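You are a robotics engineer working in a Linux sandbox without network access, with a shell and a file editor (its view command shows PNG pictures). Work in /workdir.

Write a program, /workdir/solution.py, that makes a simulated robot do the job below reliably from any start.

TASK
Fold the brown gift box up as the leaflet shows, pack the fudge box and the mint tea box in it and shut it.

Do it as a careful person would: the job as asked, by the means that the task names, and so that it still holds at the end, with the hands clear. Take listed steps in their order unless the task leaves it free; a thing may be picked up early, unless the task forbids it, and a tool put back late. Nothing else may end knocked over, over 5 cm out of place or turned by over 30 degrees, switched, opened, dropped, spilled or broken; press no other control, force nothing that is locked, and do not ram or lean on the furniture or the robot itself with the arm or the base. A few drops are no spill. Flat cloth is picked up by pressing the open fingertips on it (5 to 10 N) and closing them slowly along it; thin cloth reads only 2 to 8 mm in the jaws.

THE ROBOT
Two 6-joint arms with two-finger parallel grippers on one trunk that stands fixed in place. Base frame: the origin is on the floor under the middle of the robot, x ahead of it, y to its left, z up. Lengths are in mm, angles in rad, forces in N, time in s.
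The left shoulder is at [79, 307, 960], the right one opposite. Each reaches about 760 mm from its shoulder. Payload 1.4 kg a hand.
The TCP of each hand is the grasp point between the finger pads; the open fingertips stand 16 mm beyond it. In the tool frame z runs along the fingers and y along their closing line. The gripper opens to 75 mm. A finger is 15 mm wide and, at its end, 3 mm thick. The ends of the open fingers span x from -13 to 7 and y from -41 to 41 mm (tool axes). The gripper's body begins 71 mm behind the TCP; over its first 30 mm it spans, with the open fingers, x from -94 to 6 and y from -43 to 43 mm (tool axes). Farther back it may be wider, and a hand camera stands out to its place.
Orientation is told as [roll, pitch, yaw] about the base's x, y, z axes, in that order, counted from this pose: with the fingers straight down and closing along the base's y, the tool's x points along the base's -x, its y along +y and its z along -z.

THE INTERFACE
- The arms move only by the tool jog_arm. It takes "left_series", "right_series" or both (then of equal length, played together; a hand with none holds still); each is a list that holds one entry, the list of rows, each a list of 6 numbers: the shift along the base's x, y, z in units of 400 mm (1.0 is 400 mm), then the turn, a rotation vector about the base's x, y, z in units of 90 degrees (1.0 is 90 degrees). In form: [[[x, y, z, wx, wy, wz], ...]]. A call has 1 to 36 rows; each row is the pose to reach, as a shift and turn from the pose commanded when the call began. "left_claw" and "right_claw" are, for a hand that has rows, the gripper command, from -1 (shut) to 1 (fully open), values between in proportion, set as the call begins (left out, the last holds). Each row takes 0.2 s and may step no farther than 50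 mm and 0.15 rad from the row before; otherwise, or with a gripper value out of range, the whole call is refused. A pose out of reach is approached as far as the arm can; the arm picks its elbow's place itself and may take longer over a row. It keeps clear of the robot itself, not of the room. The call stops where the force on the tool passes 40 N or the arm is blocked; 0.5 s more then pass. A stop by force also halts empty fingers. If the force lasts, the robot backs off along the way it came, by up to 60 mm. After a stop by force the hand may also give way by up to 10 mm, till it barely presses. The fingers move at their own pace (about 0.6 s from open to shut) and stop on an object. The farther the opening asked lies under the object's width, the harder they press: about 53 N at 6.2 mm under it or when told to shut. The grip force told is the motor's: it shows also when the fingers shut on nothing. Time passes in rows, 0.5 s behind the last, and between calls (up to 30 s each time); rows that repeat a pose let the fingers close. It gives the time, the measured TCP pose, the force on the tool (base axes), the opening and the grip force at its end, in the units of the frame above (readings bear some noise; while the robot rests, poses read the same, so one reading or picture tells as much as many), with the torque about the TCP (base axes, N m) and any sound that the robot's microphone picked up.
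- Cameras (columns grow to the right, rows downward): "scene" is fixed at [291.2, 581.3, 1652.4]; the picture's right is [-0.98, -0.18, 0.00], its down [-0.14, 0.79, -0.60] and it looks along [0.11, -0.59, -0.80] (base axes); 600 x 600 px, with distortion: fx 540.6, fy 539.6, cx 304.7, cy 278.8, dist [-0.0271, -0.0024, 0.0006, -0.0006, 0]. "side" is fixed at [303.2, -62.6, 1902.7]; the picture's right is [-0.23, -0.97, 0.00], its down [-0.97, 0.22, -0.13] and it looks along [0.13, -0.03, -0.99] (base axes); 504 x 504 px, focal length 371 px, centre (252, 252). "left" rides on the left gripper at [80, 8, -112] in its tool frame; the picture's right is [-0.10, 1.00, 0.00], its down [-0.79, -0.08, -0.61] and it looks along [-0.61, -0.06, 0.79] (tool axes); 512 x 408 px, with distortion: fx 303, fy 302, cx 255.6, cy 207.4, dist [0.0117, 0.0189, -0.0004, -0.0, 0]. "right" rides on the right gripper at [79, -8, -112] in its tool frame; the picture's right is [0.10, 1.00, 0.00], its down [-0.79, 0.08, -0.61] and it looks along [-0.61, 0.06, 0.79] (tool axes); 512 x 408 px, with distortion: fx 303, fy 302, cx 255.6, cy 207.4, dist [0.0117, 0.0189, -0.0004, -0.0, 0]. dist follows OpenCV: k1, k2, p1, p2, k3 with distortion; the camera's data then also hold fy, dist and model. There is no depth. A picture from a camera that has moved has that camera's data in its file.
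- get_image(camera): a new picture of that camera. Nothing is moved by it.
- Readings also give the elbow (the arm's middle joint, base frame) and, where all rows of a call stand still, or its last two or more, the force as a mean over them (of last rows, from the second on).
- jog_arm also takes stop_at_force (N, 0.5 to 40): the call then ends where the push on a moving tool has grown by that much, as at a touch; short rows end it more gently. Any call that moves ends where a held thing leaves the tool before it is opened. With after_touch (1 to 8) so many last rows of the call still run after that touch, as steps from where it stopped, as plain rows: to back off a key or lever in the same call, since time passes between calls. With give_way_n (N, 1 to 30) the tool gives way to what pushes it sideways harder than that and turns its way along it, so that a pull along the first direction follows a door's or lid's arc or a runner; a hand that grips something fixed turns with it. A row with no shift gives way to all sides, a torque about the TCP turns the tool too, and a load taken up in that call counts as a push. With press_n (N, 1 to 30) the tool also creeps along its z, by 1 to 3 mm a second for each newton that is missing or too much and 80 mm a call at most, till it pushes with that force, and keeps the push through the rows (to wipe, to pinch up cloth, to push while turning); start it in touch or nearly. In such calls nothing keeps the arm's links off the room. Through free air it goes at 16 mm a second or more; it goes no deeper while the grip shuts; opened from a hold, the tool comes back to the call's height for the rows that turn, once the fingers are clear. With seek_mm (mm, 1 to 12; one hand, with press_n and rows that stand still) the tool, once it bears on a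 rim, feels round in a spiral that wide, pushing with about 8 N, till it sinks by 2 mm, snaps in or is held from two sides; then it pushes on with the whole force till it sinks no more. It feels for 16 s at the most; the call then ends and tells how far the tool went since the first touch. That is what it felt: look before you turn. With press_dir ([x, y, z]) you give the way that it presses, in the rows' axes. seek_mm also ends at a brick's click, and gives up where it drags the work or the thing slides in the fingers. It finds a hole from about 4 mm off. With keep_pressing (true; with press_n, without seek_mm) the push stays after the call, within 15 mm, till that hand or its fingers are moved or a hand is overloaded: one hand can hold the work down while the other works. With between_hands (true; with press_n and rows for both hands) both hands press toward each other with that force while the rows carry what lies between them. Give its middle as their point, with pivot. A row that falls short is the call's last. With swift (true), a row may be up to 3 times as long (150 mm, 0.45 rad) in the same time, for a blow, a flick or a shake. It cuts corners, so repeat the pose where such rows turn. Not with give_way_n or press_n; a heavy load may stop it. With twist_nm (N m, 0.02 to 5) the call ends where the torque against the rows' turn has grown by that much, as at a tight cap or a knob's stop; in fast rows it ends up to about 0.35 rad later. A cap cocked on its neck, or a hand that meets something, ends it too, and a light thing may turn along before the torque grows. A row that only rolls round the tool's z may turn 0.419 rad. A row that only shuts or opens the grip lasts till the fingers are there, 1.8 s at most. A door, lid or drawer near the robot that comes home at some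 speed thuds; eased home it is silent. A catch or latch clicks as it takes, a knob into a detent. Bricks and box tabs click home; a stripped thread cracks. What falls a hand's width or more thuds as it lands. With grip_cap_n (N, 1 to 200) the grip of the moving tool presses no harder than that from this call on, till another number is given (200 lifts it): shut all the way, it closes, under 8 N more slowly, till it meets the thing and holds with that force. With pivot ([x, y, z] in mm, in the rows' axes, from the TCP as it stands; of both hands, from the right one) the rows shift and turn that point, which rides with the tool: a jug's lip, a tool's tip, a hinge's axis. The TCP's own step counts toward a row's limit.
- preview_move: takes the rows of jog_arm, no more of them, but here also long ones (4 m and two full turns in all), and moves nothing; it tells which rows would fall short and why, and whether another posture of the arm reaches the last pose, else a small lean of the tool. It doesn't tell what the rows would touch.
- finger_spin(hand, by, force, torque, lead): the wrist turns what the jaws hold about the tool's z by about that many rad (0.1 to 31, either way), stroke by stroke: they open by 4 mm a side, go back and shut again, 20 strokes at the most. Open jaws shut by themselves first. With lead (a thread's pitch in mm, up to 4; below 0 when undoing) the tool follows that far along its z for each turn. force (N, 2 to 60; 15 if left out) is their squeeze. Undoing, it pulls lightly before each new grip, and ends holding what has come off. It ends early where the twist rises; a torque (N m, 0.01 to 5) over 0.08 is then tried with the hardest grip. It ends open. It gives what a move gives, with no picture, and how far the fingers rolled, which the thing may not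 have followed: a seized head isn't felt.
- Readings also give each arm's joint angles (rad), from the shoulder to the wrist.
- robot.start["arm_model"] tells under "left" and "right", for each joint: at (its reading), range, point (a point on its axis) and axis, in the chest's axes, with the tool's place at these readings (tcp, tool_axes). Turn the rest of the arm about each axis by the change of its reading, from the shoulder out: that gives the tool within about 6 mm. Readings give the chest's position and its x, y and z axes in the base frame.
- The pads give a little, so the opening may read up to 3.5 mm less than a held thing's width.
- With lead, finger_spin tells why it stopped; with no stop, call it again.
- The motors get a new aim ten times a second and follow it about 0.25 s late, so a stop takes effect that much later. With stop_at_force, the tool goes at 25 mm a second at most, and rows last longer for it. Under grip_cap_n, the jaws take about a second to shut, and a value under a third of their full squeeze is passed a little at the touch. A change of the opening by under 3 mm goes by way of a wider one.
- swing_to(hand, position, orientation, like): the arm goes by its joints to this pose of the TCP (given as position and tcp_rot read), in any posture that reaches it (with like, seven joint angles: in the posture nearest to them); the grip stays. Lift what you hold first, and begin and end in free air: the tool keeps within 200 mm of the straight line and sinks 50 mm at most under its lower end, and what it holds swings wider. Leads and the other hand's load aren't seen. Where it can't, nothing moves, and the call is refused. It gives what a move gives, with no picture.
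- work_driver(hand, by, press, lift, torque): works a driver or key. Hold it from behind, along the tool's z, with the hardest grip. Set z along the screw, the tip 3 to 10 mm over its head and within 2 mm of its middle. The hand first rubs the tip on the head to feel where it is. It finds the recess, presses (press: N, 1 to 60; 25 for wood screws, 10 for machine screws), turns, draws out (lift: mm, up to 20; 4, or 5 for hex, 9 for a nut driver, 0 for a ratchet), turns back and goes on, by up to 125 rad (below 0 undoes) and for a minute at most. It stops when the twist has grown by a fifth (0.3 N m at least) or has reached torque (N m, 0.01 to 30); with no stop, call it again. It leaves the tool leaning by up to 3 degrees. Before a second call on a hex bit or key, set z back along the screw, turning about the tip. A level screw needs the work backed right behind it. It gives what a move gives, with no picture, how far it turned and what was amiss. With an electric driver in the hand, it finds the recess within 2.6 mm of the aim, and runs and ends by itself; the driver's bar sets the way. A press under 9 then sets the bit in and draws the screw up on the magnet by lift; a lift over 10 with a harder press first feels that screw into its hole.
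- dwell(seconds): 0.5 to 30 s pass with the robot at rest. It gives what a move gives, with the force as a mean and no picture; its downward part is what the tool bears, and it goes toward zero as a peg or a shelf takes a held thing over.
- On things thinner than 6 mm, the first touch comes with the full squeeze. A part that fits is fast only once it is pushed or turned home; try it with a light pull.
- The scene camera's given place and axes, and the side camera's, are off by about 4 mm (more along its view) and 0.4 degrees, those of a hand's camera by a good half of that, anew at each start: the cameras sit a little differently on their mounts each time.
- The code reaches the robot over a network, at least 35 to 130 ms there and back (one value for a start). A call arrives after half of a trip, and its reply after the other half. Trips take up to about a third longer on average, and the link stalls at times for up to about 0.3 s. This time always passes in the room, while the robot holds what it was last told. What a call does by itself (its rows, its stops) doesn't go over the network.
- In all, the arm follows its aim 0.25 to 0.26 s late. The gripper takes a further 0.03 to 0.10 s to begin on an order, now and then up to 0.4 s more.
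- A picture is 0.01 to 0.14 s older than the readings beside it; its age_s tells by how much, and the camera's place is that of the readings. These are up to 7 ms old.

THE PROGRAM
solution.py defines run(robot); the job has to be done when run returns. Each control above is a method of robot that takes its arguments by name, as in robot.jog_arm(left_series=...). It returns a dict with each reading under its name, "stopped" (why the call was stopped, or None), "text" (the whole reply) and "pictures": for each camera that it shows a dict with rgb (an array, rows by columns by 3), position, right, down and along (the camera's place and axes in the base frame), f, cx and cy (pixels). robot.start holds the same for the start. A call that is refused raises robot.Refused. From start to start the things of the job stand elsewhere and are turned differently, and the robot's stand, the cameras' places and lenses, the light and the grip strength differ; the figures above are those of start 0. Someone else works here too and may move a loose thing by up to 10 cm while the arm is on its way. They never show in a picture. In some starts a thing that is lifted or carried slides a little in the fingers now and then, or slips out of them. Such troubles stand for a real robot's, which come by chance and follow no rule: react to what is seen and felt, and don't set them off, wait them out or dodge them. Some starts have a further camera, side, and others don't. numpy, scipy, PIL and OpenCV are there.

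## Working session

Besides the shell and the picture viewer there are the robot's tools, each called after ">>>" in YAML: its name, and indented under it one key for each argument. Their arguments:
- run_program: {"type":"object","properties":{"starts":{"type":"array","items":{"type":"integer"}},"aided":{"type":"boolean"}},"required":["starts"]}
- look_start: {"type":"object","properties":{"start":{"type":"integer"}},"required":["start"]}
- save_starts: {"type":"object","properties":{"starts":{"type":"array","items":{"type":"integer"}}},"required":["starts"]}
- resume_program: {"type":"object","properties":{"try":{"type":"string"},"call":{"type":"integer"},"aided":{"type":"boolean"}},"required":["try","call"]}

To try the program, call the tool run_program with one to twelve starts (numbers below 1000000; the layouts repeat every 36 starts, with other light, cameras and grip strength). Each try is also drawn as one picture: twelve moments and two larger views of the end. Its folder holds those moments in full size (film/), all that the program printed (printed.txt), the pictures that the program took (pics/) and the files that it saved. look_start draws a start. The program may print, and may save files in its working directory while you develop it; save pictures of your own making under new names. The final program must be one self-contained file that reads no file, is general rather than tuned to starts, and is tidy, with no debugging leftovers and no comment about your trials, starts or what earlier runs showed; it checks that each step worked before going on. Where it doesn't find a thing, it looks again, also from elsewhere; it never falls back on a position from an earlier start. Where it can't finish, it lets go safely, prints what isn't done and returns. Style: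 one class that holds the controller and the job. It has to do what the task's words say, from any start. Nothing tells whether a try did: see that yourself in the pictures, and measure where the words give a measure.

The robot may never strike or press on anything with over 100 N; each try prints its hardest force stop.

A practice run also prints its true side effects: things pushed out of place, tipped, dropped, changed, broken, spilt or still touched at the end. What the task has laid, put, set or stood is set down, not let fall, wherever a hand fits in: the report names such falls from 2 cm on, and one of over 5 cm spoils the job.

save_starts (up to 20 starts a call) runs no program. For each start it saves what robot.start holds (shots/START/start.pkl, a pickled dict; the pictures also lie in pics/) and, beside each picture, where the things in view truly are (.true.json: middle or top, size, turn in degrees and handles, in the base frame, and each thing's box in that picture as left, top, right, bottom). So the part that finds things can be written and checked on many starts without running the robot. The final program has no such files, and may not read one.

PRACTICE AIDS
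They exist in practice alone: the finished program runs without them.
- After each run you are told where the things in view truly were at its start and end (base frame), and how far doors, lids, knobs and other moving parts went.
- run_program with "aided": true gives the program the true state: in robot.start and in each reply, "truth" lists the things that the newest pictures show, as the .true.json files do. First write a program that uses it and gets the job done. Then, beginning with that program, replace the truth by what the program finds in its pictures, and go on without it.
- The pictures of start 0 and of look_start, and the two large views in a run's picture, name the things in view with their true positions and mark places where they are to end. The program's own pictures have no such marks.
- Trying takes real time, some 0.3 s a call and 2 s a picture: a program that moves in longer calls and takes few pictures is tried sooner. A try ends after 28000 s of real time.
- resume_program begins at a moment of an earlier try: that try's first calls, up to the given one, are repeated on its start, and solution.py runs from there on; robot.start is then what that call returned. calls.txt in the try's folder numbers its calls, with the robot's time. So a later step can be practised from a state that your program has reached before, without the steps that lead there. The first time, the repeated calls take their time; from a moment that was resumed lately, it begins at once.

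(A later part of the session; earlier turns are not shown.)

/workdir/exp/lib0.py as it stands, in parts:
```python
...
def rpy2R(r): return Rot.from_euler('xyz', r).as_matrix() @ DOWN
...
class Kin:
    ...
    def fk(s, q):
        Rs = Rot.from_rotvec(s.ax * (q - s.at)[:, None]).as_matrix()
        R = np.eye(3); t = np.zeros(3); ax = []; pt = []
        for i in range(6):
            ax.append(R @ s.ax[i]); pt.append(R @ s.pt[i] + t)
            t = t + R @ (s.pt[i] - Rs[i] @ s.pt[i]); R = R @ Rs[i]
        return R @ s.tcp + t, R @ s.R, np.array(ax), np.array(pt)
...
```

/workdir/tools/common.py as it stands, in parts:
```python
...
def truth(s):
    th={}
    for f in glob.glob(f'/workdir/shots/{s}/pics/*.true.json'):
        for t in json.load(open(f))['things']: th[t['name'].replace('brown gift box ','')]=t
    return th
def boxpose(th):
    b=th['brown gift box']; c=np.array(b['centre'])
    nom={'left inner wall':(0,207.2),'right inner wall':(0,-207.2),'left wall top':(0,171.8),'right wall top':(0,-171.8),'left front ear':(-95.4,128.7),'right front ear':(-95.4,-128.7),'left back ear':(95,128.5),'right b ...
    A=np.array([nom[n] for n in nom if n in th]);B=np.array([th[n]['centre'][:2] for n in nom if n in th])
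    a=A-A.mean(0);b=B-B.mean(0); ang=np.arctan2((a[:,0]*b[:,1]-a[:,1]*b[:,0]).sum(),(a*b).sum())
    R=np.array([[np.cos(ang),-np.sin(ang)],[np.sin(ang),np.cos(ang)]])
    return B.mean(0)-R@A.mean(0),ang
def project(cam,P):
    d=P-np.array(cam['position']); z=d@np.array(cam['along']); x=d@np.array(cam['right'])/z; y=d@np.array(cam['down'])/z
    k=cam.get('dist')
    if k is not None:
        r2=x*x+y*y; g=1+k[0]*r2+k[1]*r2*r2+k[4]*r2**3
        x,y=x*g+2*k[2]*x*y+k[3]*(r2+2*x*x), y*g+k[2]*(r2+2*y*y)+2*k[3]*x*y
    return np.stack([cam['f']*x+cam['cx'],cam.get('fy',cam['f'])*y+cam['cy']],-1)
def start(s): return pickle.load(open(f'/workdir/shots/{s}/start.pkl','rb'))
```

```bash
cd /workdir && cat > tools/jid.py <<'E'
import sys; sys.path.insert(0,'/workdir/exp')
from lib0 import *
np.set_printoptions(precision=2)
for run in ('005_start0','005_start6'):
  log=pickle.load(open(f'/workdir/runs/{run}/log.pkl','rb'))
  st=log[0][1]
  for h in H:
    K=Kin(st['arm_model'][h],np.array(st['chest position']))
    Q=[];E=[];FE=[];QC=[];F=[]
    for l in log:
        if l[0]=='jog' and h in l[1]:
            q=np.array(l[2][h+'_joint angles'])[[0,1,3,4,5,6]]
            p,R,ax,pt=K.fk(q); pm=np.array(l[2][h+'_position']); Rm=rpy2R(l[2][h+'_tcp_rot'])
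            FE.append(np.r_[p-pm,np.degrees(Rot.from_matrix(R@Rm.T).as_rotvec())])
            pc,Rc=l[3][h]
            J=np.r_[np.cross(ax,p-pt).T,ax.T]
            e=np.linalg.solve(J,np.r_[pc-pm,Rot.from_matrix(Rc@Rm.T).as_rotvec()])
            Q.append(q);E.append(e);F.append(J.T@np.r_[np.array(l[2][h+'_ft_force'])/1000,np.array(l[2][h+'_moment'])])
    if len(Q)<5: continue
    Q=np.degrees(Q);E=np.degrees(E);FE=np.array(FE);F=np.array(F)
    print(run,h,'FK err mean',FE.mean(0),'sd',FE.std(0))
    dQ=np.diff(Q,axis=0)
    for j in range(6):
        big=np.abs(dQ[:,j])>3; sm=(np.abs(dQ[:,j])>.15)&~big
        f=lambda m:f'{E[1:][m,j].mean():.2f}±{E[1:][m,j].std():.2f}' if m.sum() else '-'
        print('  j',j+1,'big+',f(big&(dQ[:,j]>0)),'big-',f(big&(dQ[:,j]<0)),'small+',f(sm&(dQ[:,j]>0)),'small-',f(sm&(dQ[:,j]<0)),'tau/err Nm/rad',np.polyfit(np.radians(E[:,j]),F[:,j],1))
    if run.endswith('0') and h=='left':
        for i in range(3,24): print(Q[i]-Q[3],E[i])
print(K.pt,K.ax,K.tcp,np.degrees(K.at))
E
python3 tools/jid.py
```

```text
005_start0 left FK err mean [-0.02 -0.03 -0.32  0.    0.02 -0.  ] sd [0.27 0.3  0.33 0.06 0.06 0.06]
  j 1 big+ 0.18±0.42 big- -0.36±0.22 small+ 0.42±0.15 small- -0.30±0.24 tau/err Nm/rad [-20.76   0.01]
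  j 2 big+ 1.30±0.35 big- -1.43±0.34 small+ 1.40±0.17 small- -1.46±0.15 tau/err Nm/rad [2.57 0.09]
  j 3 big+ 0.46±0.66 big- -1.63±0.39 small+ 0.68±0.40 small- -1.22±0.32 tau/err Nm/rad [-45.54  -0.07]
  j 4 big+ 1.95±1.26 big- -1.49±0.28 small+ 0.69±0.24 small- -0.63±0.83 tau/err Nm/rad [-0.34  0.09]
  j 5 big+ 1.14±0.97 big- -1.24±0.92 small+ 0.42±0.22 small- -0.59±0.10 tau/err Nm/rad [ 0.87 -0.02]
  j 6 big+ 1.76±0.76 big- -2.37±0.49 small+ 0.72±0.16 small- -0.80±0.13 tau/err Nm/rad [-0.86 -0.  ]
[0. 0. 0. 0. 0. 0.] [ 0.02 -1.63 -0.51  1.19  2.35  1.37]
[ 0.    0.   -0.17  0.63  1.6   0.17] [ 0.01 -1.02 -0.7   0.51  0.67  1.05]
[ 0.    0.   -0.17  0.52  1.66  0.29] [-0.02 -0.51 -0.88  0.18  0.59  0.92]
[ 0.    0.11 -0.29  0.52  1.66  0.4 ] [ 0.01  0.03 -1.07 -0.06  0.62  0.91]
[ 0.    0.11 -0.52  0.52  1.66  0.4 ] [ 0.03  0.43 -0.87 -0.61  0.66  0.92]
[ 0.    0.11 -0.8   0.52  1.66  0.4 ] [-0.01  0.99 -0.87 -0.82  0.63  0.87]
[ 0.    0.4  -0.8   0.4   1.66  0.4 ] [-0.02  1.26 -1.14 -1.04  0.53  0.86]
[ 0.    0.52 -0.97  0.4   1.66  0.4 ] [-0.01  0.59 -0.65 -0.85  0.53  0.86]
[ 0.    0.52 -0.97  0.52  1.66  0.4 ] [-0.03  0.07 -0.38 -0.6   0.52  0.85]
[ 0.    0.52 -0.97  0.52  1.78  0.4 ] [-0.03 -0.44 -0.23 -0.14  0.57  0.85]
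[ 0.    0.4  -0.97  0.52  1.78  0.46] [-0.03 -0.97  0.04  0.12  0.57  0.85]
[ 0.    0.4  -0.97  0.63  1.78  0.4 ] [ 0.   -1.39  0.19  0.39  0.52  0.79]
[ 0.    0.29 -0.97  0.63  1.78  0.4 ] [-0.   -1.81  0.37  0.73  0.57  0.78]
[ 0.   -0.52 -0.97  0.69  1.78  0.4 ] [ 0.01 -1.6   0.57  1.04  0.55  0.83]
[ 0.   -1.09 -0.97  1.03  1.78  0.46] [-0.02 -1.56  0.7   0.98  0.58  0.81]
[ 0.   -1.72 -0.8   1.49  1.78  0.46] [-0.01 -1.42  0.73  0.8   0.59  0.82]
[ 0.   -2.29 -0.52  1.89  1.78  0.46] [-0.06 -1.32  0.58  0.87  0.56  0.78]
[ 0.   -2.69 -0.52  2.29  1.78  0.46] [ 0.01 -1.48  0.75  0.75  0.55  0.83]
[-0.11 -3.09 -0.52  2.64  1.78  0.4 ] [-0.   -1.64  1.    0.71  0.5   0.73]
[  1.09 -19.37  26.41   5.5   -7.1   25.5 ] [ 0.84 -1.25  1.01  0.21 -1.2   2.57]
[  8.71  14.21 -22.12  10.71 -30.14 -15.7 ] [ 0.61  1.6  -1.89  2.66 -1.37 -2.05]
005_start0 right FK err mean [-0.03 -0.   -0.15  0.   -0.    0.01] sd [0.27 0.26 0.27 0.05 0.07 0.06]
  j 1 big+ 0.46±0.21 big- -0.48±0.12 small+ 0.46±0.22 small- -0.43±0.30 tau/err Nm/rad [-22.6    0.01]
  j 2 big+ 1.10±0.47 big- -1.06±0.72 small+ 0.87±0.24 small- -1.27±0.20 tau/err Nm/rad [2.26 0.12]
  j 3 big+ 0.65±0.45 big- -0.72±0.97 small+ 0.65±0.27 small- -1.04±0.19 tau/err Nm/rad [-41.56  -0.02]
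  j 4 big+ 2.37±1.22 big- -2.10±0.67 small+ 1.08±0.36 small- -0.99±0.38 tau/err Nm/rad [11.41 -0.03]
  j 5 big+ 1.19±0.66 big- -0.85±1.05 small+ 0.59±0.34 small- -0.74±0.18 tau/err Nm/rad [-0.35  0.02]
  j 6 big+ 1.80±0.73 big- -2.21±0.60 small+ 0.59±0.20 small- -0.64±0.12 tau/err Nm/rad [-0.98  0.  ]
005_start6 left FK err mean [-0.27  0.01  0.13  0.01  0.01 -0.01] sd [0.25 0.24 0.28 0.05 0.06 0.06]
  j 1 big+ 0.36±0.11 big- -0.29±0.19 small+ 0.41±0.14 small- -0.38±0.06 tau/err Nm/rad [-16.     0.05]
  j 2 big+ 1.32±0.39 big- -0.89±1.17 small+ 1.25±0.60 small- -1.54±0.39 tau/err Nm/rad [5.93 0.09]
  j 3 big+ 0.65±0.85 big- -1.70±1.35 small+ 0.99±0.57 small- -1.06±0.67 tau/err Nm/rad [-34.09   0.06]
  j 4 big+ 2.06±2.31 big- -1.34±1.91 small+ 1.02±0.61 small- -1.02±0.51 tau/err Nm/rad [11.42  0.09]
  j 5 big+ 1.81±0.63 big- -1.99±0.89 small+ 0.76±0.45 small- -0.73±0.13 tau/err Nm/rad [1.13 0.01]
  j 6 big+ 2.70±0.85 big- -1.70±0.72 small+ 0.66±0.12 small- -0.75±0.10 tau/err Nm/rad [-0.3  0. ]
[[  59.8 -300.   919.3]
 [  77.  -310.2  960.2]
 [  99.  -323.4 1223. ]
 [ 314.5 -452.2 1246.9]
 [ 348.5 -472.6 1173. ]
 [ 314.5 -452.6 1137.6]] [[ 0.    0.    1.  ]
 [ 0.51  0.86  0.  ]
 [ 0.51  0.86  0.  ]
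 [ 0.51  0.86  0.  ]
 [-0.86  0.51 -0.  ]
 [-0.   -0.01 -1.  ]] [ 270.3 -453.2 1006.7] [-30.87   5.57  92.74  81.57  90.44 -30.38]
```

```bash
cd /workdir && cat > tools/fitflat.py <<'E'
import sys; sys.path.insert(0,'/workdir/exp')
from lib0 import *
from common import *; from model import *
from scipy.ndimage import map_coordinates
half=[(-117.7,0),(-121,8),(-128.7,11),(-128.7,100),(-126,100),(-124,135),(-111,160),(-70,160),(-67,157),(-65,157),(-65,168.3),(-62,168.3),(-62,175),(-58,238),(-46,238),(-44,241),(-24,241),(-22,238),(22,238),(24,241),(44,241),(46,238),(58,238),(62,175),(62,168.3),(65,168.3),(65,157),(67,157),(70,160),(111,160),(124,135),(126,100),(130,92),(133,103),(141,118),(155,131),(184,148),(227,148),(247,92),(253.3,92),(253.3,88),(293,88),(303,85.3),(310.3,78),(313,68)]
OUT=np.array(half+[(u,-v) for u,v in half[::-1][:-1]])
def samples(poly,step=4,minlen=9):
    P=[];N=[]
    area=np.sum(poly[:,0]*np.roll(poly[:,1],-1)-poly[:,1]*np.roll(poly[:,0],-1))
    for a,b in zip(poly,np.roll(poly,-1,0)):
        L=np.linalg.norm(b-a)
        if L<minlen: continue
        n=int(L//step); t=(b-a)/L
        for s in (np.arange(n)+.5)/n: P.append(a+(b-a)*s); N.append(np.sign(area)*np.array([t[1],-t[0]]))
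    return np.array(P),np.array(N)
SP,SN=samples(OUT)
def campose(cam): return np.array(cam['position']),np.c_[cam['right'],cam['down'],cam['along']]
def withpose(cam,p,R): c=dict(cam); c['position']=p; c['right'],c['down'],c['along']=R.T; return c
def fit(cam,c,a,free):
    R2=np.array([[np.cos(a),-np.sin(a)],[np.sin(a),np.cos(a)]])
    W=lambda P:np.c_[P@R2.T+c,np.full(len(P),743.)]
    P=W(SP);Pn=W(SP+SN)
    im=cv2.GaussianBlur(cam['rgb'].astype(np.float32),(0,0),.7)
    br=(im[...,0]-im[...,2])/(im.sum(-1)+10); lg=np.log(im.sum(-1)+10)
    p,R=campose(cam); R=Rot.from_matrix(R).as_matrix(); x=np.zeros(6); p0=p.copy();R0=R.copy()
    def cm(x): return withpose(cam,p0+x[:3],Rot.from_rotvec(x[3:]/200).as_matrix()@R0)
    for L in (30,30,20,12,8,5,4,3,3):
        cc=cm(x); q=project(cc,P); 
        t=project(cc,W(SP+np.c_[-SN[:,1],SN[:,0]]))-q; n=np.c_[t[:,1],-t[:,0]]; n/=np.linalg.norm(n,axis=1)[:,None]; n*=np.sign(((project(cc,Pn)-q)*n).sum(1))[:,None]
        ok=((P-cc['position'])@cc['along']>40)&(q[:,0]>3)&(q[:,0]<im.shape[1]-4)&(q[:,1]>3)&(q[:,1]<im.shape[0]-4)
        s=np.arange(-L-2,L+2.1,.5); g=q[:,None]+n[:,None]*s[None,:,None]
        S=lambda I:map_coordinates(I,[g[...,1],g[...,0]],order=1,mode='nearest')
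        b=S(br);l=S(lg);f=S(free)
        sc=(b[:,:-4]-b[:,4:])/.1+np.clip(l[:,:-4]-l[:,4:],0,1)*2
        sc*=(b[:,:-4]>.1)&(f[:,:-4]>.9)&(f[:,4:]>.9)
        k=sc.argmax(1); ok&=sc.max(1)>.45
        wv=np.clip(sc-sc.max(1)[:,None]*.6,0,None)*(np.abs(np.arange(sc.shape[1])-k[:,None])<4); d=(wv*s[2:-2]).sum(1)/(wv.sum(1)+1e-9)
        tg=(q*n).sum(1)+d
        for it in range(6):
            q=project(cm(x),P); r=(q*n).sum(1)-tg
            J=np.stack([((project(cm(x+.1*e),P)-q)*n).sum(1)/.1 for e in np.eye(6)],1)
            w=ok/(1+(r/max(L/(2+it),.6))**2)
            x-=np.linalg.solve(J.T@(J*w[:,None])+np.eye(6)*.01,J.T@(w*r)+.01*x)
    cov=np.linalg.inv(J.T@(J*w[:,None])+np.eye(6)*.01)
    return cm(x),x,int((ok&(np.abs(r)<1)).sum()),np.median(np.abs(r[ok])),np.sqrt(np.diag(cov))
if __name__=='__main__':
  res=[];ims=[]
  for run,s in (('005_start0',0),('005_start6',6)):
    log=pickle.load(open(f'/workdir/runs/{run}/log.pkl','rb')); c,a=boxpose(truth(s))
    for h in H:
        L=[(i,l) for i,l in enumerate(log) if l[0]=='pic' and l[1]==h]
        if not L: continue
        mx=np.percentile([l[2]['pictures'][h]['rgb'].sum(-1) for i,l in L],80,axis=0)
        free=cv2.erode((mx>300).astype(np.float32),np.ones((5,5)))
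        for i,l in L:
            cam=l[2]['pictures'][h]
            cc,x,n,r,sd=fit(cam,c,a,free)
            res.append(dict(run=run,h=h,i=i,cam={k:v for k,v in cam.items() if k!='rgb'},fit=campose(cc),n=n,r=r,sd=sd,rep=l[3]))
            if len(res)%8==0:
                print(run,h,i,x[:3],np.degrees(x[3:]/200),n,round(r,2),sd)
                im=cam['rgb'][...,::-1].copy(); R2=np.array([[np.cos(a),-np.sin(a)],[np.sin(a),np.cos(a)]])
                for q in project(cc,np.c_[SP@R2.T+c,np.full(len(SP),743.)]):
                    if abs(q).max()<2000: cv2.circle(im,tuple(np.round(q).astype(int)),1,(255,0,0),-1)
                ims.append(im)
  pickle.dump(res,open('/workdir/v/fits.pkl','wb'))
  cv2.imwrite('/workdir/v/a.png',np.vstack([np.hstack(ims[i:i+3]) for i in (0,3,6)]))
E
cd tools && python3 fitflat.py
```

```text
005_start0 left 33 [ 5.3 -0.6  2. ] [3.8 2.3 3.6] 124 0.22 [1.7 1.5 1.4 0.8 0.8 1. ]
005_start0 left 65 [-0.6  5.8 -3.2] [2.5 3.3 3.5] 186 0.17 [0.5 1.8 0.8 0.4 0.3 0.7]
005_start0 left 113 [-2.6  8.2  2.2] [2.2 1.4 2.7] 181 0.18 [0.6 0.4 0.5 0.3 0.2 0.3]
005_start0 left 145 [ 5.  -2.8 -0. ] [3.7 1.7 1.6] 121 0.24 [0.5 0.4 0.6 0.4 0.6 0.2]
005_start0 right 178 [-1.3 -0.5 -0.4] [-0.   1.  -0.8] 134 0.2 [1.2 1.  1.2 0.7 0.7 0.6]
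005_start0 right 210 [-2.2 -0.1 -2.3] [ 0.3 -0.2  0.1] 88 0.35 [0.9 1.1 1.  1.  0.6 0.5]
005_start0 right 258 [ 0.3 -3.9 -0.7] [-0.5  0.2 -0.1] 175 0.16 [0.7 1.5 1.3 0.7 0.2 0.5]
005_start0 right 290 [-3.4 -7.5 -1.5] [0.  0.6 0.1] 117 0.27 [0.6 1.4 0.9 0.5 0.6 0.6]
005_start6 left 33 [ 3.7  1.4 -6.7] [1.2 0.4 1.1] 112 0.24 [1.6 1.2 1.2 1.  0.7 0.6]
005_start6 left 65 [ 3.8  1.6 -4.4] [ 1.   2.  -0.3] 140 0.24 [0.2 1.5 0.7 0.5 0.3 0.5]
005_start6 left 113 [-1.3  0.4 -0.7] [0.7 1.2 0.7] 166 0.27 [0.4 0.6 0.8 0.4 0.4 0.3]
```

View /workdir/v/a.png

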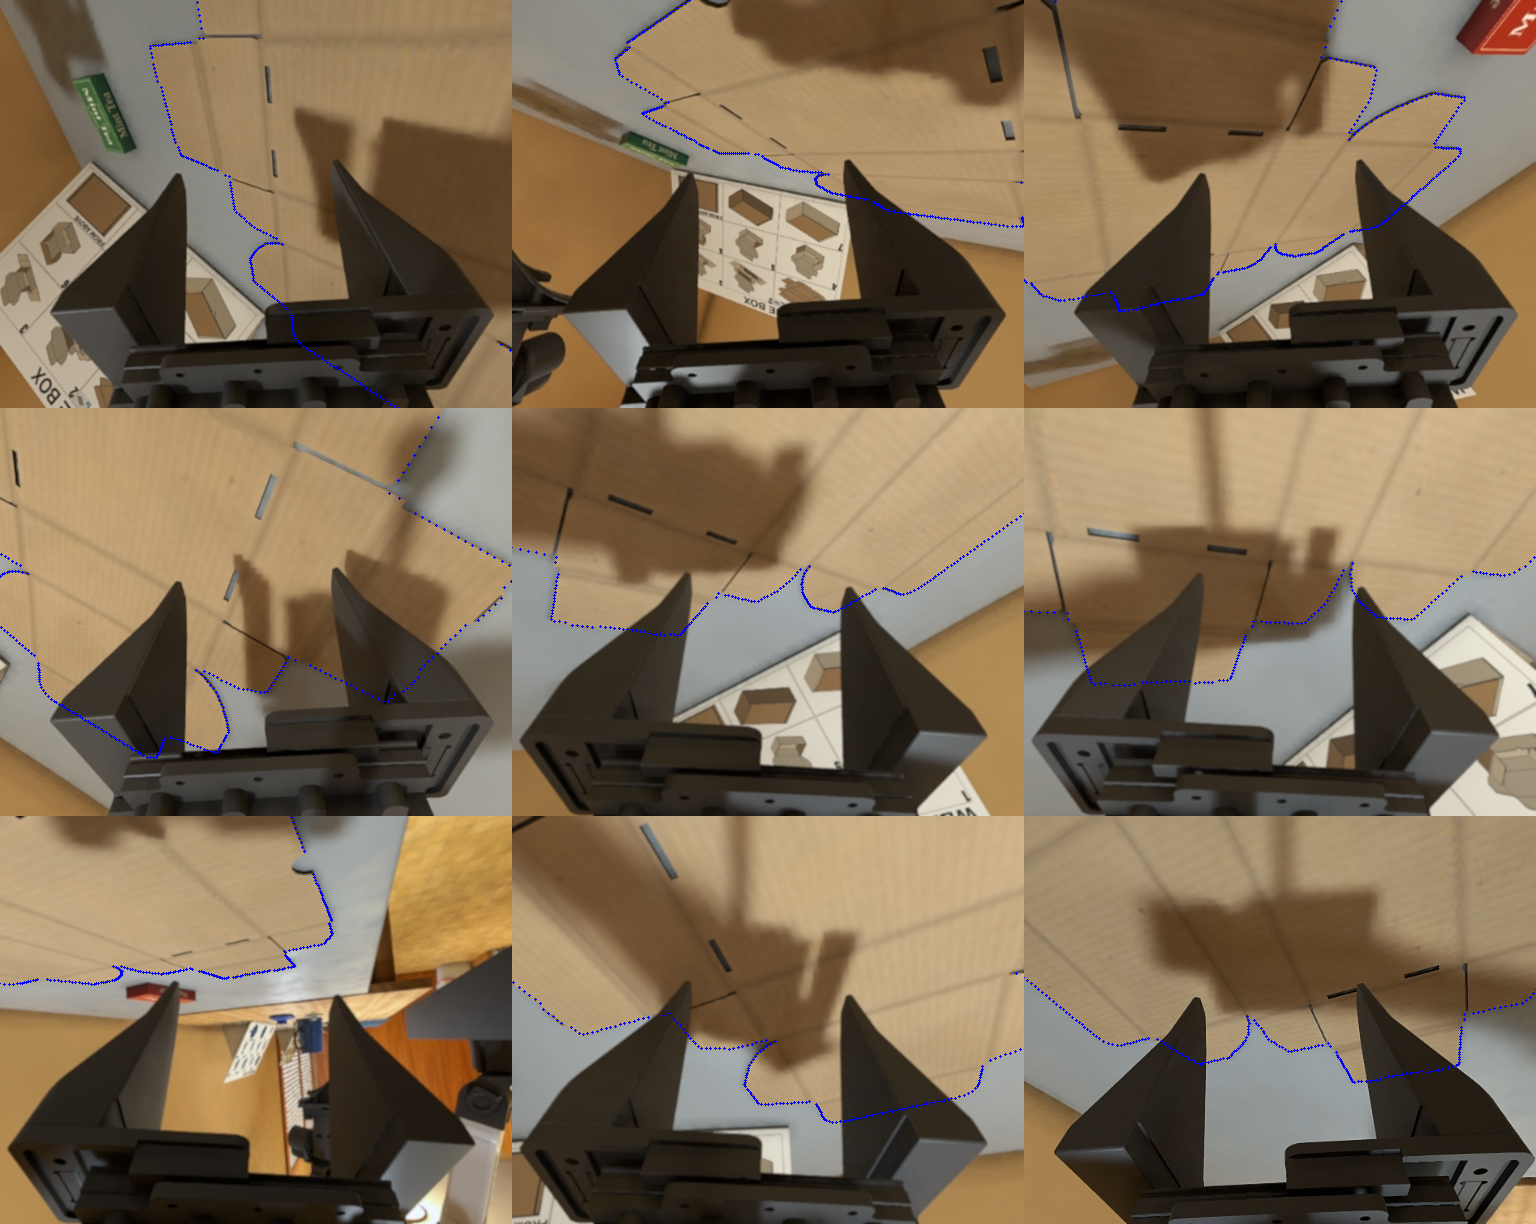

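```bash
cd /workdir && cat > tools/hid.py <<'E'
import sys; sys.path.insert(0,'/workdir/exp')
from lib0 import *
np.set_printoptions(precision=2)
res=pickle.load(open('/workdir/v/fits.pkl','rb'))
def sk(v): return np.array([[0,-v[2],v[1]],[v[2],0,-v[0]],[-v[1],v[0],0]])
for run in ('005_start0','005_start6'):
  log=pickle.load(open(f'/workdir/runs/{run}/log.pkl','rb')); st=log[0][1]
  for h in H:
    K=Kin(st['arm_model'][h],np.array(st['chest position']))
    D=[r for r in res if r['run']==run and r['h']==h and r['n']>70 and r['r']<.4]
    if not D: continue
    Y=[];JJ=[];JT=[];JB=[];G=[];BK=[];mount=[]
    for r in D:
        q=np.array(r['rep'][h+'_joint angles'])[[0,1,3,4,5,6]]; p,R,ax,pt=K.fk(q)
        cp=np.array(r['cam']['position']); cR=Rot.from_matrix(np.c_[r['cam']['right'],r['cam']['down'],r['cam']['along']]).as_matrix()
        mount.append(R.T@(cp-p))
        fp,fR=r['fit']; dR=fR@cR.T; w=Rot.from_matrix(dR).as_rotvec()
        tip=p+R[:,2]*16; dt=fp+dR@(tip-cp)-tip
        Y.append(np.r_[dt,w*100])
        J=np.r_[np.cross(ax,tip-pt).T,ax.T*100]; JJ.append(J*np.pi/180)
        JT.append(np.block([[R,np.zeros((3,3))],[np.zeros((3,3)),R*100*np.pi/180]]))
        JB.append(np.eye(6)[:,:3])
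        com=p+R@np.array([-44,0,-110]); g=np.cross(ax,com-pt)[:,2]/300; G.append(J*g*np.pi/180)
        pc,Rc=[l for l in log[:r['i']] if l[0]=='jog'][-1][3][h]
        e=np.linalg.solve(J,np.r_[pc-p,100*Rot.from_matrix(Rc@R.T).as_rotvec()]); BK.append(J*np.tanh(np.degrees(e)/.5)*np.pi/180)
    Y=np.array(Y); print(run,h,len(D),'mount',np.mean(mount,0),np.std(mount,0),'\n raw tip err mean',Y.mean(0),'sd',Y.std(0))
    for name,parts in (('base',[JB]),('joints',[JJ]),('tool',[JT]),('tool+base',[JT,JB]),('joints+tool+base',[JJ,JT,JB]),('j+t+b+grav',[JJ,JT,JB,G]),('j+t+b+grav+back',[JJ,JT,JB,G,BK])):
        M=np.concatenate([np.array(x) for x in parts],2); M2=M.reshape(-1,M.shape[2])
        x=np.linalg.solve(M2.T@M2+np.eye(M2.shape[1])*.3,M2.T@Y.ravel()); print('  ',name,'res',(Y-M@x).std(0),'\n        x',x)
E
python3 tools/hid.py
```

```text
005_start0 left 31 mount [  79.81    7.9  -111.89] [0.51 0.87 0.5 ] 
 raw tip err mean [ 1.33 10.14 -6.03  5.    3.72  4.11] sd [3.3  3.5  4.04 1.23 1.64 1.14]
   base res [3.3  3.5  4.04 1.23 1.64 1.14] 
        x [ 1.31 10.05 -5.97]
   joints res [3.33 3.58 2.1  0.97 1.08 1.08] 
        x [-0.4   0.64 -1.    3.15  1.9   1.52]
   tool res [6.85 3.91 3.13 1.24 2.92 1.68] 
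        x [ 1.71  8.25  0.19 -2.77  0.83 -2.14]
   tool+base res [3.17 3.1  3.13 1.24 2.92 1.68] 
        x [  3.06  -0.42  -6.    -2.77   0.83  -2.14   5.17   7.91 -10.11]
   joints+tool+base res [2.21 1.91 1.48 0.94 1.05 1.09] 
        x [ 0.5  -0.26  0.95  2.37  2.25  1.54  1.41 -1.27 -7.13 -0.17 -0.03 -0.56 13.45 -1.4  -3.33]
   j+t+b+grav res [2.11 1.97 1.37 0.83 0.87 1.07] 
        x [ 0.52  1.02 -0.61  1.75  2.26  1.48  1.13 -1.11 -3.81 -0.08 -0.06 -0.63 11.92 -0.08  0.77  0.    0.77 -1.61 -2.59 -2.99 -0.  ]
   j+t+b+grav+back res [1.47 1.58 1.15 0.74 0.56 0.79] 
        x [ 0.5   0.86 -1.11  2.24  2.09  1.4   1.19 -0.67 -4.29 -0.28 -0.17 -0.89 11.17  0.75  0.26  0.    0.45 -1.59 -1.12 -2.29 -0.   -0.35 -0.16 -0.05 -0.35 -0.39 -0.55]
005_start0 right 31 mount [  79.51   -7.31 -111.44] [0.67 0.6  0.67] 
 raw tip err mean [-1.84 -2.48 -2.3  -0.85  0.03 -0.21] sd [2.02 2.45 1.36 0.92 1.1  1.45]
   base res [2.02 2.45 1.36 0.92 1.1  1.45] 
        x [-1.82 -2.46 -2.28]
   joints res [2.03 2.22 1.26 0.92 1.14 1.44] 
        x [-0.07 -0.18  0.7  -0.29  0.42 -0.18]
   tool res [2.53 2.47 1.22 0.93 1.2  1.39] 
        x [ 1.63 -2.35  0.56  0.33  0.11 -0.02]
   tool+base res [1.99 2.4  1.28 0.93 1.2  1.39] 
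        x [ 0.68 -0.54 -0.57  0.33  0.11 -0.02 -1.25 -2.08 -2.49]
   joints+tool+base res [1.99 2.   1.16 0.91 1.14 1.42] 
        x [ 0.1  -0.6   1.23 -0.34  0.38 -0.11  0.37 -0.3  -0.47  0.04  0.05  0.11  3.24 -0.26 -0.61]
   j+t+b+grav res [1.69 2.   1.2  0.94 1.12 1.41] 
        x [ 0.25 -0.67 -0.26 -0.66  0.54 -0.17  0.34 -0.68  0.47  0.05  0.14  0.35  2.92 -0.76  0.2   0.    0.02 -1.9  -1.34 -0.23 -0.01]
   j+t+b+grav+back res [1.49 1.76 1.12 0.71 0.75 0.93] 
        x [ 0.2  -0.45 -0.94 -0.48  0.49 -0.27  0.27 -0.82  0.73  0.09  0.07  0.36  0.49 -1.28 -0.15  0.   -0.08 -1.92 -1.81  0.47 -0.   -0.24 -0.13 -0.14 -0.42 -0.26 -0.71]
005_start6 left 29 mount [  79.44    7.68 -111.1 ] [0.78 1.4  1.21] 
 raw tip err mean [-0.68  3.21 -5.46  1.55  2.14  1.03] sd [1.93 2.41 2.   0.6  0.85 0.81]
   base res [1.93 2.41 2.   0.6  0.85 0.81] 
        x [-0.68  3.18 -5.41]
   joints res [1.51 1.81 1.81 0.51 0.66 0.84] 
        x [-0.18  0.79 -0.42  1.04  0.52  0.43]
   tool res [3.05 2.1  2.15 1.02 1.01 0.77] 
        x [ 0.06  3.65  3.64 -1.03  0.26 -0.88]
   tool+base res [1.59 1.56 2.23 1.02 1.01 0.77] 
        x [ 0.34 -0.21  4.76 -1.03  0.26 -0.88 -1.55  5.27 -1.63]
   joints+tool+base res [1.29 0.81 1.23 0.49 0.64 0.77] 
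        x [ 0.02 -0.49  0.74  1.07  0.3   0.42  0.56 -0.37  3.65 -0.26 -0.14 -0.13  4.81  1.64 -1.18]
   j+t+b+grav res [1.23 0.85 1.2  0.49 0.56 0.78] 
        x [ 0.01  0.37  0.03  0.73  0.44  0.45  0.69 -0.45  3.77 -0.19 -0.03 -0.1   3.61  1.88  0.4   0.    0.38 -0.62 -1.04  1.03 -0.01]
   j+t+b+grav+back res [0.93 0.88 0.98 0.45 0.5  0.6 ] 
        x [ 0.08  0.32 -0.51  0.86  0.46  0.31  0.73 -0.05  3.38 -0.21  0.01 -0.27  3.02  2.38  0.    0.    0.21 -0.88 -1.    0.34 -0.   -0.09 -0.11 -0.02 -0.21  0.08 -0.35]
```

```bash
cd /workdir && cat > exp/lib1.py <<'E'
import numpy as np, pickle, time
from scipy.spatial.transform import Rotation as Rot
np.set_printoptions(suppress=True, precision=1, linewidth=200)
DOWN = np.diag([-1., 1., -1.])
H = ('left', 'right')
JOINTS = [0, 1, 3, 4, 5, 6]
FRICTION = np.radians([0.4, 1.25, 0.9, 0.8, 0.6, 0.7])
def rpy2R(r): return Rot.from_euler('xyz', r).as_matrix() @ DOWN
def expm(w): return Rot.from_rotvec(w).as_matrix()
def logm(R): return Rot.from_matrix(R).as_rotvec()
def rot(axis, deg): return expm(np.array(axis, float) / np.linalg.norm(axis) * np.radians(deg))
def Rx(d): return rot([1, 0, 0], d)
def Ry(d): return rot([0, 1, 0], d)
def Rz(d): return rot([0, 0, 1], d)
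def A(*a): return np.array(a, float)
def cross(a, b): return np.stack([a[..., 1] * b[..., 2] - a[..., 2] * b[..., 1], a[..., 2] * b[..., 0] - a[..., 0] * b[..., 2], a[..., 0] * b[..., 1] - a[..., 1] * b[..., 0]], -1)
def frame(z, x):
    z = np.array(z, float); z /= np.linalg.norm(z)
    x = np.array(x, float); x -= z * (x @ z); x /= np.linalg.norm(x)
    return np.c_[x, np.cross(z, x), z]
class Kin:
    def __init__(s, m, chest):
        k = JOINTS
        s.at = np.array(m['at'])[k]; s.rng = np.array(m['range'])[k]
        s.pt = np.array(m['point'])[k] + chest; s.ax = np.array(m['axis'])[k]
        s.ax /= np.linalg.norm(s.ax, axis=1)[:, None]
        s.tcp = np.array(m['tcp']) + chest; s.R = Rot.from_matrix(np.array(m['tool_axes']).T).as_matrix()
        s.cal = np.zeros(21)
    def fk(s, q):
        Rs = expm(s.ax * (q - s.at)[:, None])
        R = np.eye(3); t = np.zeros(3); ax = []; pt = []
        for i in range(6):
            ax.append(R @ s.ax[i]); pt.append(R @ s.pt[i] + t)
            t = t + R @ (s.pt[i] - Rs[i] @ s.pt[i]); R = R @ Rs[i]
        return R @ s.tcp + t, R @ s.R, np.array(ax), np.array(pt)
    def true(s, q):
        p, R, ax, pt = s.fk(q); c = s.cal
        g = cross(ax, p + R @ A(-44, 0, -110) - pt)[:, 2] / 300
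        dq = np.radians(c[:6] + g * c[15:21])
        tip = p + 16 * R[:, 2]
        tip = tip + dq @ cross(ax, tip - pt) + R @ c[6:9] + c[12:15]
        R = expm(dq @ ax + R @ np.radians(c[9:12])) @ R
        return tip - 16 * R[:, 2], R, ax, pt
    def ik(s, p, R, q):
        q = q.copy()
        for it in range(40):
            pp, RR, ax, pt = s.true(q)
            e = np.r_[(p - pp) / 300, logm(R @ RR.T)]
            if np.abs(e).max() < 3e-4: break
            J = np.r_[cross(ax, pp - pt).T / 300, ax.T]
            d = J.T @ np.linalg.solve(J @ J.T + 1e-4 * np.eye(6), e)
            q += d * min(1, .4 / np.abs(d).max())
        m = np.minimum(q - s.rng[:, 0], s.rng[:, 1] - q)
        return q, (m.min() if np.abs(e).max() < 1e-3 else -9)
class Rb:
    def __init__(s, robot, cal=None):
        s.r = robot; s.last = robot.start; s.log = []; s.n = 0
        s.truth = {}
        s.note(robot.start)
        s.kin = {h: Kin(robot.start['arm_model'][h], np.array(robot.start['chest position'])) for h in H}
        for h in cal or {}: s.kin[h].cal = np.array(cal[h])
        s.sent = {h: s.read(h) for h in H}
        s.aim = {h: s.q(h) for h in H}
        s.sgn = {h: np.zeros(6) for h in H}
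        s.off = {h: A(0, 0, 16) for h in H}
    def q(s, h): return np.array(s.last[h + '_joint angles'])[JOINTS]
    def note(s, rep):
        for t in rep.get('truth', []) or []:
            s.truth[t['name'].replace('brown gift box ', '')] = t
    def read(s, h): return np.array(s.last[h + '_position']), rpy2R(s.last[h + '_tcp_rot'])
    def pose(s, h): return s.kin[h].true(s.q(h))[:2]
    def force(s, h): return np.array(s.last[h + '_ft_force'])
    def pic(s, cam):
        rep = s.r.get_image(camera=cam); s.note(rep)
        s.log.append(('pic', cam, {k: v for k, v in rep.items()}, {k: v for k, v in s.last.items() if k != 'pictures'}))
        return rep
    def hs(s, rep):
        sh = lambda n: ''.join(w[0].upper() if w in H else w[:2] for w in n.split()[3:])
        return ' '.join(f"{sh(t['name'])}={t['now']:.0f}" for t in sorted(rep.get('truth', []), key=lambda t: t['name']) if 'now' in t and abs(t['now']) > .5) + ' ' + ''.join(f"box{[int(x) for x in t['centre']]}{t['yaw']:.0f}/{t['tilt']}" for t in rep.get('truth', []) if t['name'] == 'brown gift box')
    def box(s):
        t = s.truth['brown gift box']; s.bc = A(*t['centre'][:2], 740); s.bR = Rz(t['yaw'] + 90)
    def B(s, tip, R, off=(0, 0, 16)):
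        R = s.bR @ R
        return s.bc + s.bR @ A(*tip) - R @ A(*off), R
    def inbox(s, h, off=None):
        p, R = s.pose(h); return s.bR.T @ (p + R @ (s.off[h] if off is None else A(*off)) - s.bc)
    def go(s, left=None, right=None, step=25., astep=0.1, hold=0, claw=None, quiet=False, push=None, **kw):
        way = {h: (w if isinstance(w, list) else [w]) for h, w in (('left', left), ('right', right)) if w is not None}
        n = max(len(w) for w in way.values())
        path = {h: [] for h in way}; cur = {h: s.kin[h].true(s.aim[h])[:2] for h in way}
        for i in range(n):
            tg = {h: way[h][min(i, len(way[h]) - 1)] for h in way}
            k = 1
            for h in way:
                k = max(k, int(np.ceil(np.linalg.norm(tg[h][0] - cur[h][0]) / step - .05)), int(np.ceil(np.linalg.norm(logm(tg[h][1] @ cur[h][1].T)) / astep - .05)))
            for h in way:
                w = logm(tg[h][1] @ cur[h][1].T)
                for j in range(1, k + 1):
                    path[h].append((cur[h][0] + (tg[h][0] - cur[h][0]) * j / k, expm(w * j / k) @ cur[h][1]))
                cur[h] = tg[h]
        rows = {}; qs = {}; sg = {}
        for h in way:
            q = s.aim[h]; anchor = s.q(h); sg[h] = s.sgn[h].copy(); rows[h] = []; qs[h] = []
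            for i, (p, R) in enumerate(path[h]):
                q, m = s.kin[h].ik(p, R, q)
                if m < 0.03: s.save(); raise RuntimeError(f'{h} row {i} of {len(path[h])} unreachable {p} q {np.degrees(q)} m {m}')
                d = q - anchor; mv = np.abs(d) > np.radians(.12)
                sg[h] = np.where(mv, np.sign(d), sg[h] * .5); anchor = np.where(mv, q, anchor)
                rows[h].append(s.kin[h].fk(q + sg[h] * FRICTION)[:2]); qs[h].append(q)
            rows[h] += [rows[h][-1]] * hold; qs[h] += [q] * hold
        # split rows that step too far
        N = len(next(iter(rows.values()))); out = {h: [] for h in way}; prev = {h: s.sent[h] for h in way}
        for i in range(N):
            k = max(max(int(np.ceil(np.linalg.norm(rows[h][i][0] - prev[h][0]) / 48)), int(np.ceil(np.linalg.norm(logm(rows[h][i][1] @ prev[h][1].T)) / .145)), 1) for h in way)
            for h in way:
                p, R = rows[h][i]; w = logm(R @ prev[h][1].T)
                for j in range(1, k + 1): out[h].append((prev[h][0] + (p - prev[h][0]) * j / k, expm(w * j / k) @ prev[h][1]))
                prev[h] = (p, R)
        rows = out; N = len(next(iter(rows.values())))
        for h in way: s.aim[h] = qs[h][-1]; s.sgn[h] = sg[h]
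        for a in range(0, N, 36):
            args = dict(kw)
            for h in way:
                p0, R0 = s.sent[h]
                args[h + '_series'] = [[list(map(float, np.r_[(p - p0) / 400, logm(R @ R0.T) / (np.pi / 2)])) for p, R in rows[h][a:a + 36]]]
                if claw and h in claw: args[h + '_claw'] = claw[h]
            rep = s.r.jog_arm(**args); s.last = rep; s.note(rep); s.n += 1
            for h in way: s.sent[h] = rows[h][a:a + 36][-1]
            s.log.append(('jog', dict(s.aim), {k: v for k, v in rep.items() if k != 'pictures'}, dict(s.sent)))
            extra = [l for l in rep['text'].split('\n') if not any(k in l for k in ('time_s', '_position', 'tcp_rot', 'ft_force', '_moment', 'finger_gap', 'gripper_force', 'joint angles', '_elbow', 'joints allow', 'chest ', 'stops so far'))]
            if extra: print('   NOTE', extra)
            if rep['stopped'] or 'out of reach' in rep['text']:
                for h in way: s.sent[h] = s.read(h); s.aim[h] = s.q(h); s.sgn[h] *= 0
                break
        if not quiet:
          for h in way:
            p, R = s.pose(h); pa, Ra = path[h][-1]; o = s.off[h]
            print(f't={rep["time_s"]:.0f} {h[0]}', s.inbox(h), 'e', s.bR.T @ (p + R @ o - pa - Ra @ o), np.degrees(s.bR.T @ logm(R @ Ra.T)).round(), 'F', (s.bR.T @ s.force(h)).round(), 'g', rep[h + '_finger_gap'], s.hs(rep))
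        return rep
    def save(s, name='log.pkl'):
        pickle.dump(s.log, open(name, 'wb'))
CAL0 = dict(left=[0.52, 1.02, -0.61, 1.75, 2.26, 1.48, 1.13, -1.11, -3.81, -0.08, -0.06, -0.63, 11.92, -0.08, 0.77, 0., 0.77, -1.61, -2.59, -2.99, 0],
            right=[0.25, -0.67, -0.26, -0.66, 0.54, -0.17, 0.34, -0.68, 0.47, 0.05, 0.14, 0.35, 2.92, -0.76, 0.2, 0., 0.02, -1.9, -1.34, -0.23, 0])
E
cat > exp/e4.py <<'E'
def run(robot):
    r = Rb(robot, CAL0); r.box(); r.bc = A(412.1, -99.6, 740)
    Rr = Rx(15) @ DOWN
    r.go(right=r.B((0, -40, 120), Rr), claw={'right': -1})
    for z in (30, 8, 4, 0, -4, -15):
        r.go(right=r.B((0, -40, z), Rr), step=20)
    off = (0, 37.5, 16); r.off['left'] = A(*off)
    for tilt in (15,):
        Rl = Rx(-tilt) @ DOWN
        r.go(left=r.B((0, 247, 60), Rl, off))
        for z in (20, 8, 4, 2, 0, -2):
            r.go(left=r.B((0, 247, z), Rl, off), step=20)
        r.pic('left')
        for v in (242, 238, 234, 230):
            r.go(left=r.B((0, v, 0), Rl, off), step=2)
        r.pic('left')
        for v, z in ((229, 3), (228, 6), (226, 10), (222, 16), (215, 25)):
            r.go(left=r.B((0, v, z), Rl, off), step=2)
        r.pic('left')
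    r.save()
E
cat exp/lib1.py exp/e4.py > solution.py; cd tools; python3 -c "
from common import *
print(boxpose(truth(0)))"
```

```text
(array([411.77632973, -99.49975497]), np.float64(0.06711095252455264))
```

>>> run_program:
  starts: [0]
  aided: true

```text
start 0: the program ran to its end; ended at 29 s after 26 calls; force stops 0; side effects: welcome box is still touched; picture: runs/006_start0/film.png
truly, at the start (base frame, mm): brown gift box middle [412.0, -100.0, 741.0], turned -86.0 degrees; fudge box middle [576.0, 158.0, 750.0], turned 102.0 degrees; brown gift box inside top [416.0, -99.0, 743.0], turned -86.0 degrees; mint tea box middle [464.0, -472.0, 750.0], turned 11.0 degrees; brown gift box right inner wall middle [426.0, -306.0, 741.0], turned to 0.0 degrees (shut 90.0, open 0.0); brown gift box left inner wall middle [398.0, 107.0, 741.0], turned to 0.0 degrees (shut 90.0, open 0.0); brown gift box right wall top middle [423.0, -271.0, 741.0], turned to 0.0 degrees (shut 90.0, open 0.0); brown gift box right front ear middle [325.0, -234.0, 741.0], turned to -0.0 degrees (shut 90.0, open 0.0); brown gift box left wall top middle [400.0, 72.0, 741.0], turned to 0.0 degrees (shut 90.0, open 0.0); brown gift box right outer wall middle [421.0, -235.0, 741.0], turned to 0.0 degrees (shut 90.0, open 0.0)
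truly, at the end (base frame, mm): brown gift box middle [412.0, -100.0, 741.0], turned -86.0 degrees; fudge box middle [576.0, 158.0, 750.0], turned 102.0 degrees; brown gift box inside top [416.0, -99.0, 743.0], turned -86.0 degrees; mint tea box middle [464.0, -472.0, 750.0], turned 11.0 degrees; brown gift box left wall top middle [400.0, 72.0, 741.0], turned to -0.0 degrees (shut 90.0, open 0.0); brown gift box left inner wall middle [398.0, 107.0, 741.0], turned to -0.0 degrees (shut 90.0, open 0.0); brown gift box left outer wall middle [403.0, 36.0, 741.0], turned to 0.0 degrees (shut 90.0, open 0.0); brown gift box right outer wall middle [421.0, -235.0, 741.0], turned to 0.0 degrees (shut 90.0, open 0.0); brown gift box front wall middle [316.0, -106.0, 741.0], turned to 0.0 degrees (shut 90.0, open 0.0); brown gift box back wall middle [508.0, -93.0, 741.0], turned to 0.0 degrees (shut 90.0, open 0.0); brown gift box left front ear middle [308.0, 22.0, 742.0], turned to 0.0 degrees (shut 90.0, open 0.0); brown gift box left back ear middle [498.0, 35.0, 742.0], turned to 0.0 degrees (shut 90.0, open 0.0); brown gift box right front ear middle [325.0, -234.0, 741.0], turned to 0.0 degrees (shut 90.0, open 0.0); brown gift box right wall top middle [423.0, -271.0, 742.0], turned to -0.0 degrees (shut 90.0, open 0.0); brown gift box right back ear middle [515.0, -222.0, 741.0], turned to 0.0 degrees (shut 90.0, open 0.0); brown gift box right inner wall middle [426.0, -306.0, 742.0], turned to -0.0 degrees (shut 90.0, open 0.0)
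truly, parts that move: brown gift box right inner wall turns from 90 (shut) to 0 (open) degrees: 0 at the start, 0 to 0 on the way, -0 at the end; brown gift box left inner wall turns from 90 (shut) to 0 (open) degrees: 0 at the start, 0 to 0 on the way, -0 at the end; brown gift box right wall top turns from 90 (shut) to 0 (open) degrees: 0 at the start, 0 to 0 on the way, -0 at the end; brown gift box right front ear turns from 90 (shut) to 0 (open) degrees: -0 at the start, -0 to -0 on the way, 0 at the end; brown gift box left wall top turns from 90 (shut) to 0 (open) degrees: 0 at the start, 0 to 0 on the way, -0 at the end; brown gift box right outer wall turns from 90 (shut) to 0 (open) degrees: 0 at the start, 0 to 0 on the way, 0 at the end; brown gift box back wall turns from 90 (shut) to 0 (open) degrees: -0 at the start, -0 to -0 on the way, 0 at the end; brown gift box front wall turns from 90 (shut) to 0 (open) degrees: 0 at the start, 0 to 0 on the way, 0 at the end
t=4 r [ -1.4 -40.4 120.7] e [-1.4 -0.4  0.7] [-0. -0.  1.] F [-3. -1. -0.] g 0.0  box[412, -100, 741]-86/0
t=6 r [ -6.3 -40.7  27.7] e [-6.3 -0.7 -2.3] [-0.  1. -0.] F [0. 0. 1.] g 0.0  box[412, -100, 741]-86/0
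t=7 r [ -4.2 -40.7   5.9] e [-4.2 -0.7 -2.1] [-0.  1.  0.] F [-1. -0.  1.] g 0.0  box[412, -100, 741]-86/0
t=8 r [ -2.2 -40.3   3. ] e [-2.2 -0.3 -1. ] [-0.  1.  0.] F [-0.  1.  1.] g 0.0  box[412, -100, 741]-86/0
t=8 r [ -2.5 -40.3   2.6] e [-2.5 -0.3  2.6] [-0.  1.  0.] F [-0.  0.  2.] g 0.0  box[412, -100, 741]-86/0
t=9 r [ -2.7 -39.6   2.2] e [-2.7  0.4  6.2] [-0.  1.  0.] F [-2. -1.  4.] g 0.0  box[412, -100, 741]-86/0
t=10 r [ -2.5 -40.2   1.5] e [-2.5 -0.2 16.5] [ 1.  1. -0.] F [-0. -1. 10.] g 0.0  box[412, -100, 741]-86/0
t=14 l [ -4.2 250.3  57.9] e [-4.2  3.3 -2.1] [ 1.  1. -1.] F [-4.  1. -0.] g 75.1  box[412, -100, 741]-86/0
t=14 l [ -7.  250.4  17. ] e [-7.   3.4 -3. ] [1. 2. 0.] F [-0.  1.  0.] g 75.1  box[412, -100, 741]-86/0
t=15 l [ -2. 248.   6.] e [-2.  1. -2.] [0. 1. 0.] F [ 2. -1.  0.] g 75.1  box[412, -100, 741]-86/0
t=16 l [  0.4 247.7   4.6] e [0.4 0.7 0.6] [0. 0. 0.] F [ 1. -0.  1.] g 75.1  box[412, -100, 741]-86/0
t=17 l [  0.2 246.6   2.8] e [ 0.2 -0.4  0.8] [-0. -0. -0.] F [1. 0. 5.] g 75.1  box[412, -100, 741]-86/0
t=18 l [  0.2 246.6   2.8] e [ 0.2 -0.4  2.8] [-0. -0. -0.] F [-1.  2.  5.] g 75.0  box[412, -100, 741]-86/0
t=18 l [ -0.3 246.7   2.2] e [-0.3 -0.3  4.2] [-0.  0.  0.] F [0. 1. 6.] g 75.0  box[412, -100, 741]-86/0
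t=20 l [ -0.6 245.    3.2] e [-0.6  3.   3.2] [ 0. -0.  0.] F [-1.  1.  2.] g 75.1  box[412, -100, 741]-86/0
t=21 l [ -0.5 244.5   3.1] e [-0.5  6.5  3.1] [1. 0. 1.] F [-2.  4.  4.] g 75.1  box[412, -100, 741]-86/0
t=22 l [ -0.1 244.6   3.1] e [-0.1 10.6  3.1] [1. 0. 0.] F [-2.  5.  5.] g 75.1  box[412, -100, 741]-86/0
t=23 l [ -0.5 244.    2.9] e [-0.5 14.   2.9] [2. 0. 0.] F [-3.  6.  4.] g 75.1  box[412, -100, 741]-86/0
t=24 l [ -0.1 235.7   5.3] e [-0.1  6.7  2.3] [ 1. -0.  0.] F [-0.  1. -1.] g 75.1  box[412, -100, 741]-86/0
t=25 l [ -0.7 235.6   5.8] e [-0.7  7.6 -0.2] [1. 0. 0.] F [-1.  2. -1.] g 75.1  box[412, -100, 741]-86/0
t=26 l [ -3.  235.4   6.8] e [-3.   9.4 -3.2] [ 2.  1. -0.] F [ 1.  3. -2.] g 75.1  box[412, -100, 741]-86/0
t=28 l [ -1.1 224.4  13.2] e [-1.1  2.4 -2.8] [1. 0. 0.] F [-0.  0. -2.] g 75.1  box[412, -100, 741]-86/0
t=29 l [ -1.9 217.4  19.9] e [-1.9  2.4 -5.1] [0. 1. 0.] F [ 0.  1. -2.] g 75.1  box[412, -100, 741]-86/0
```

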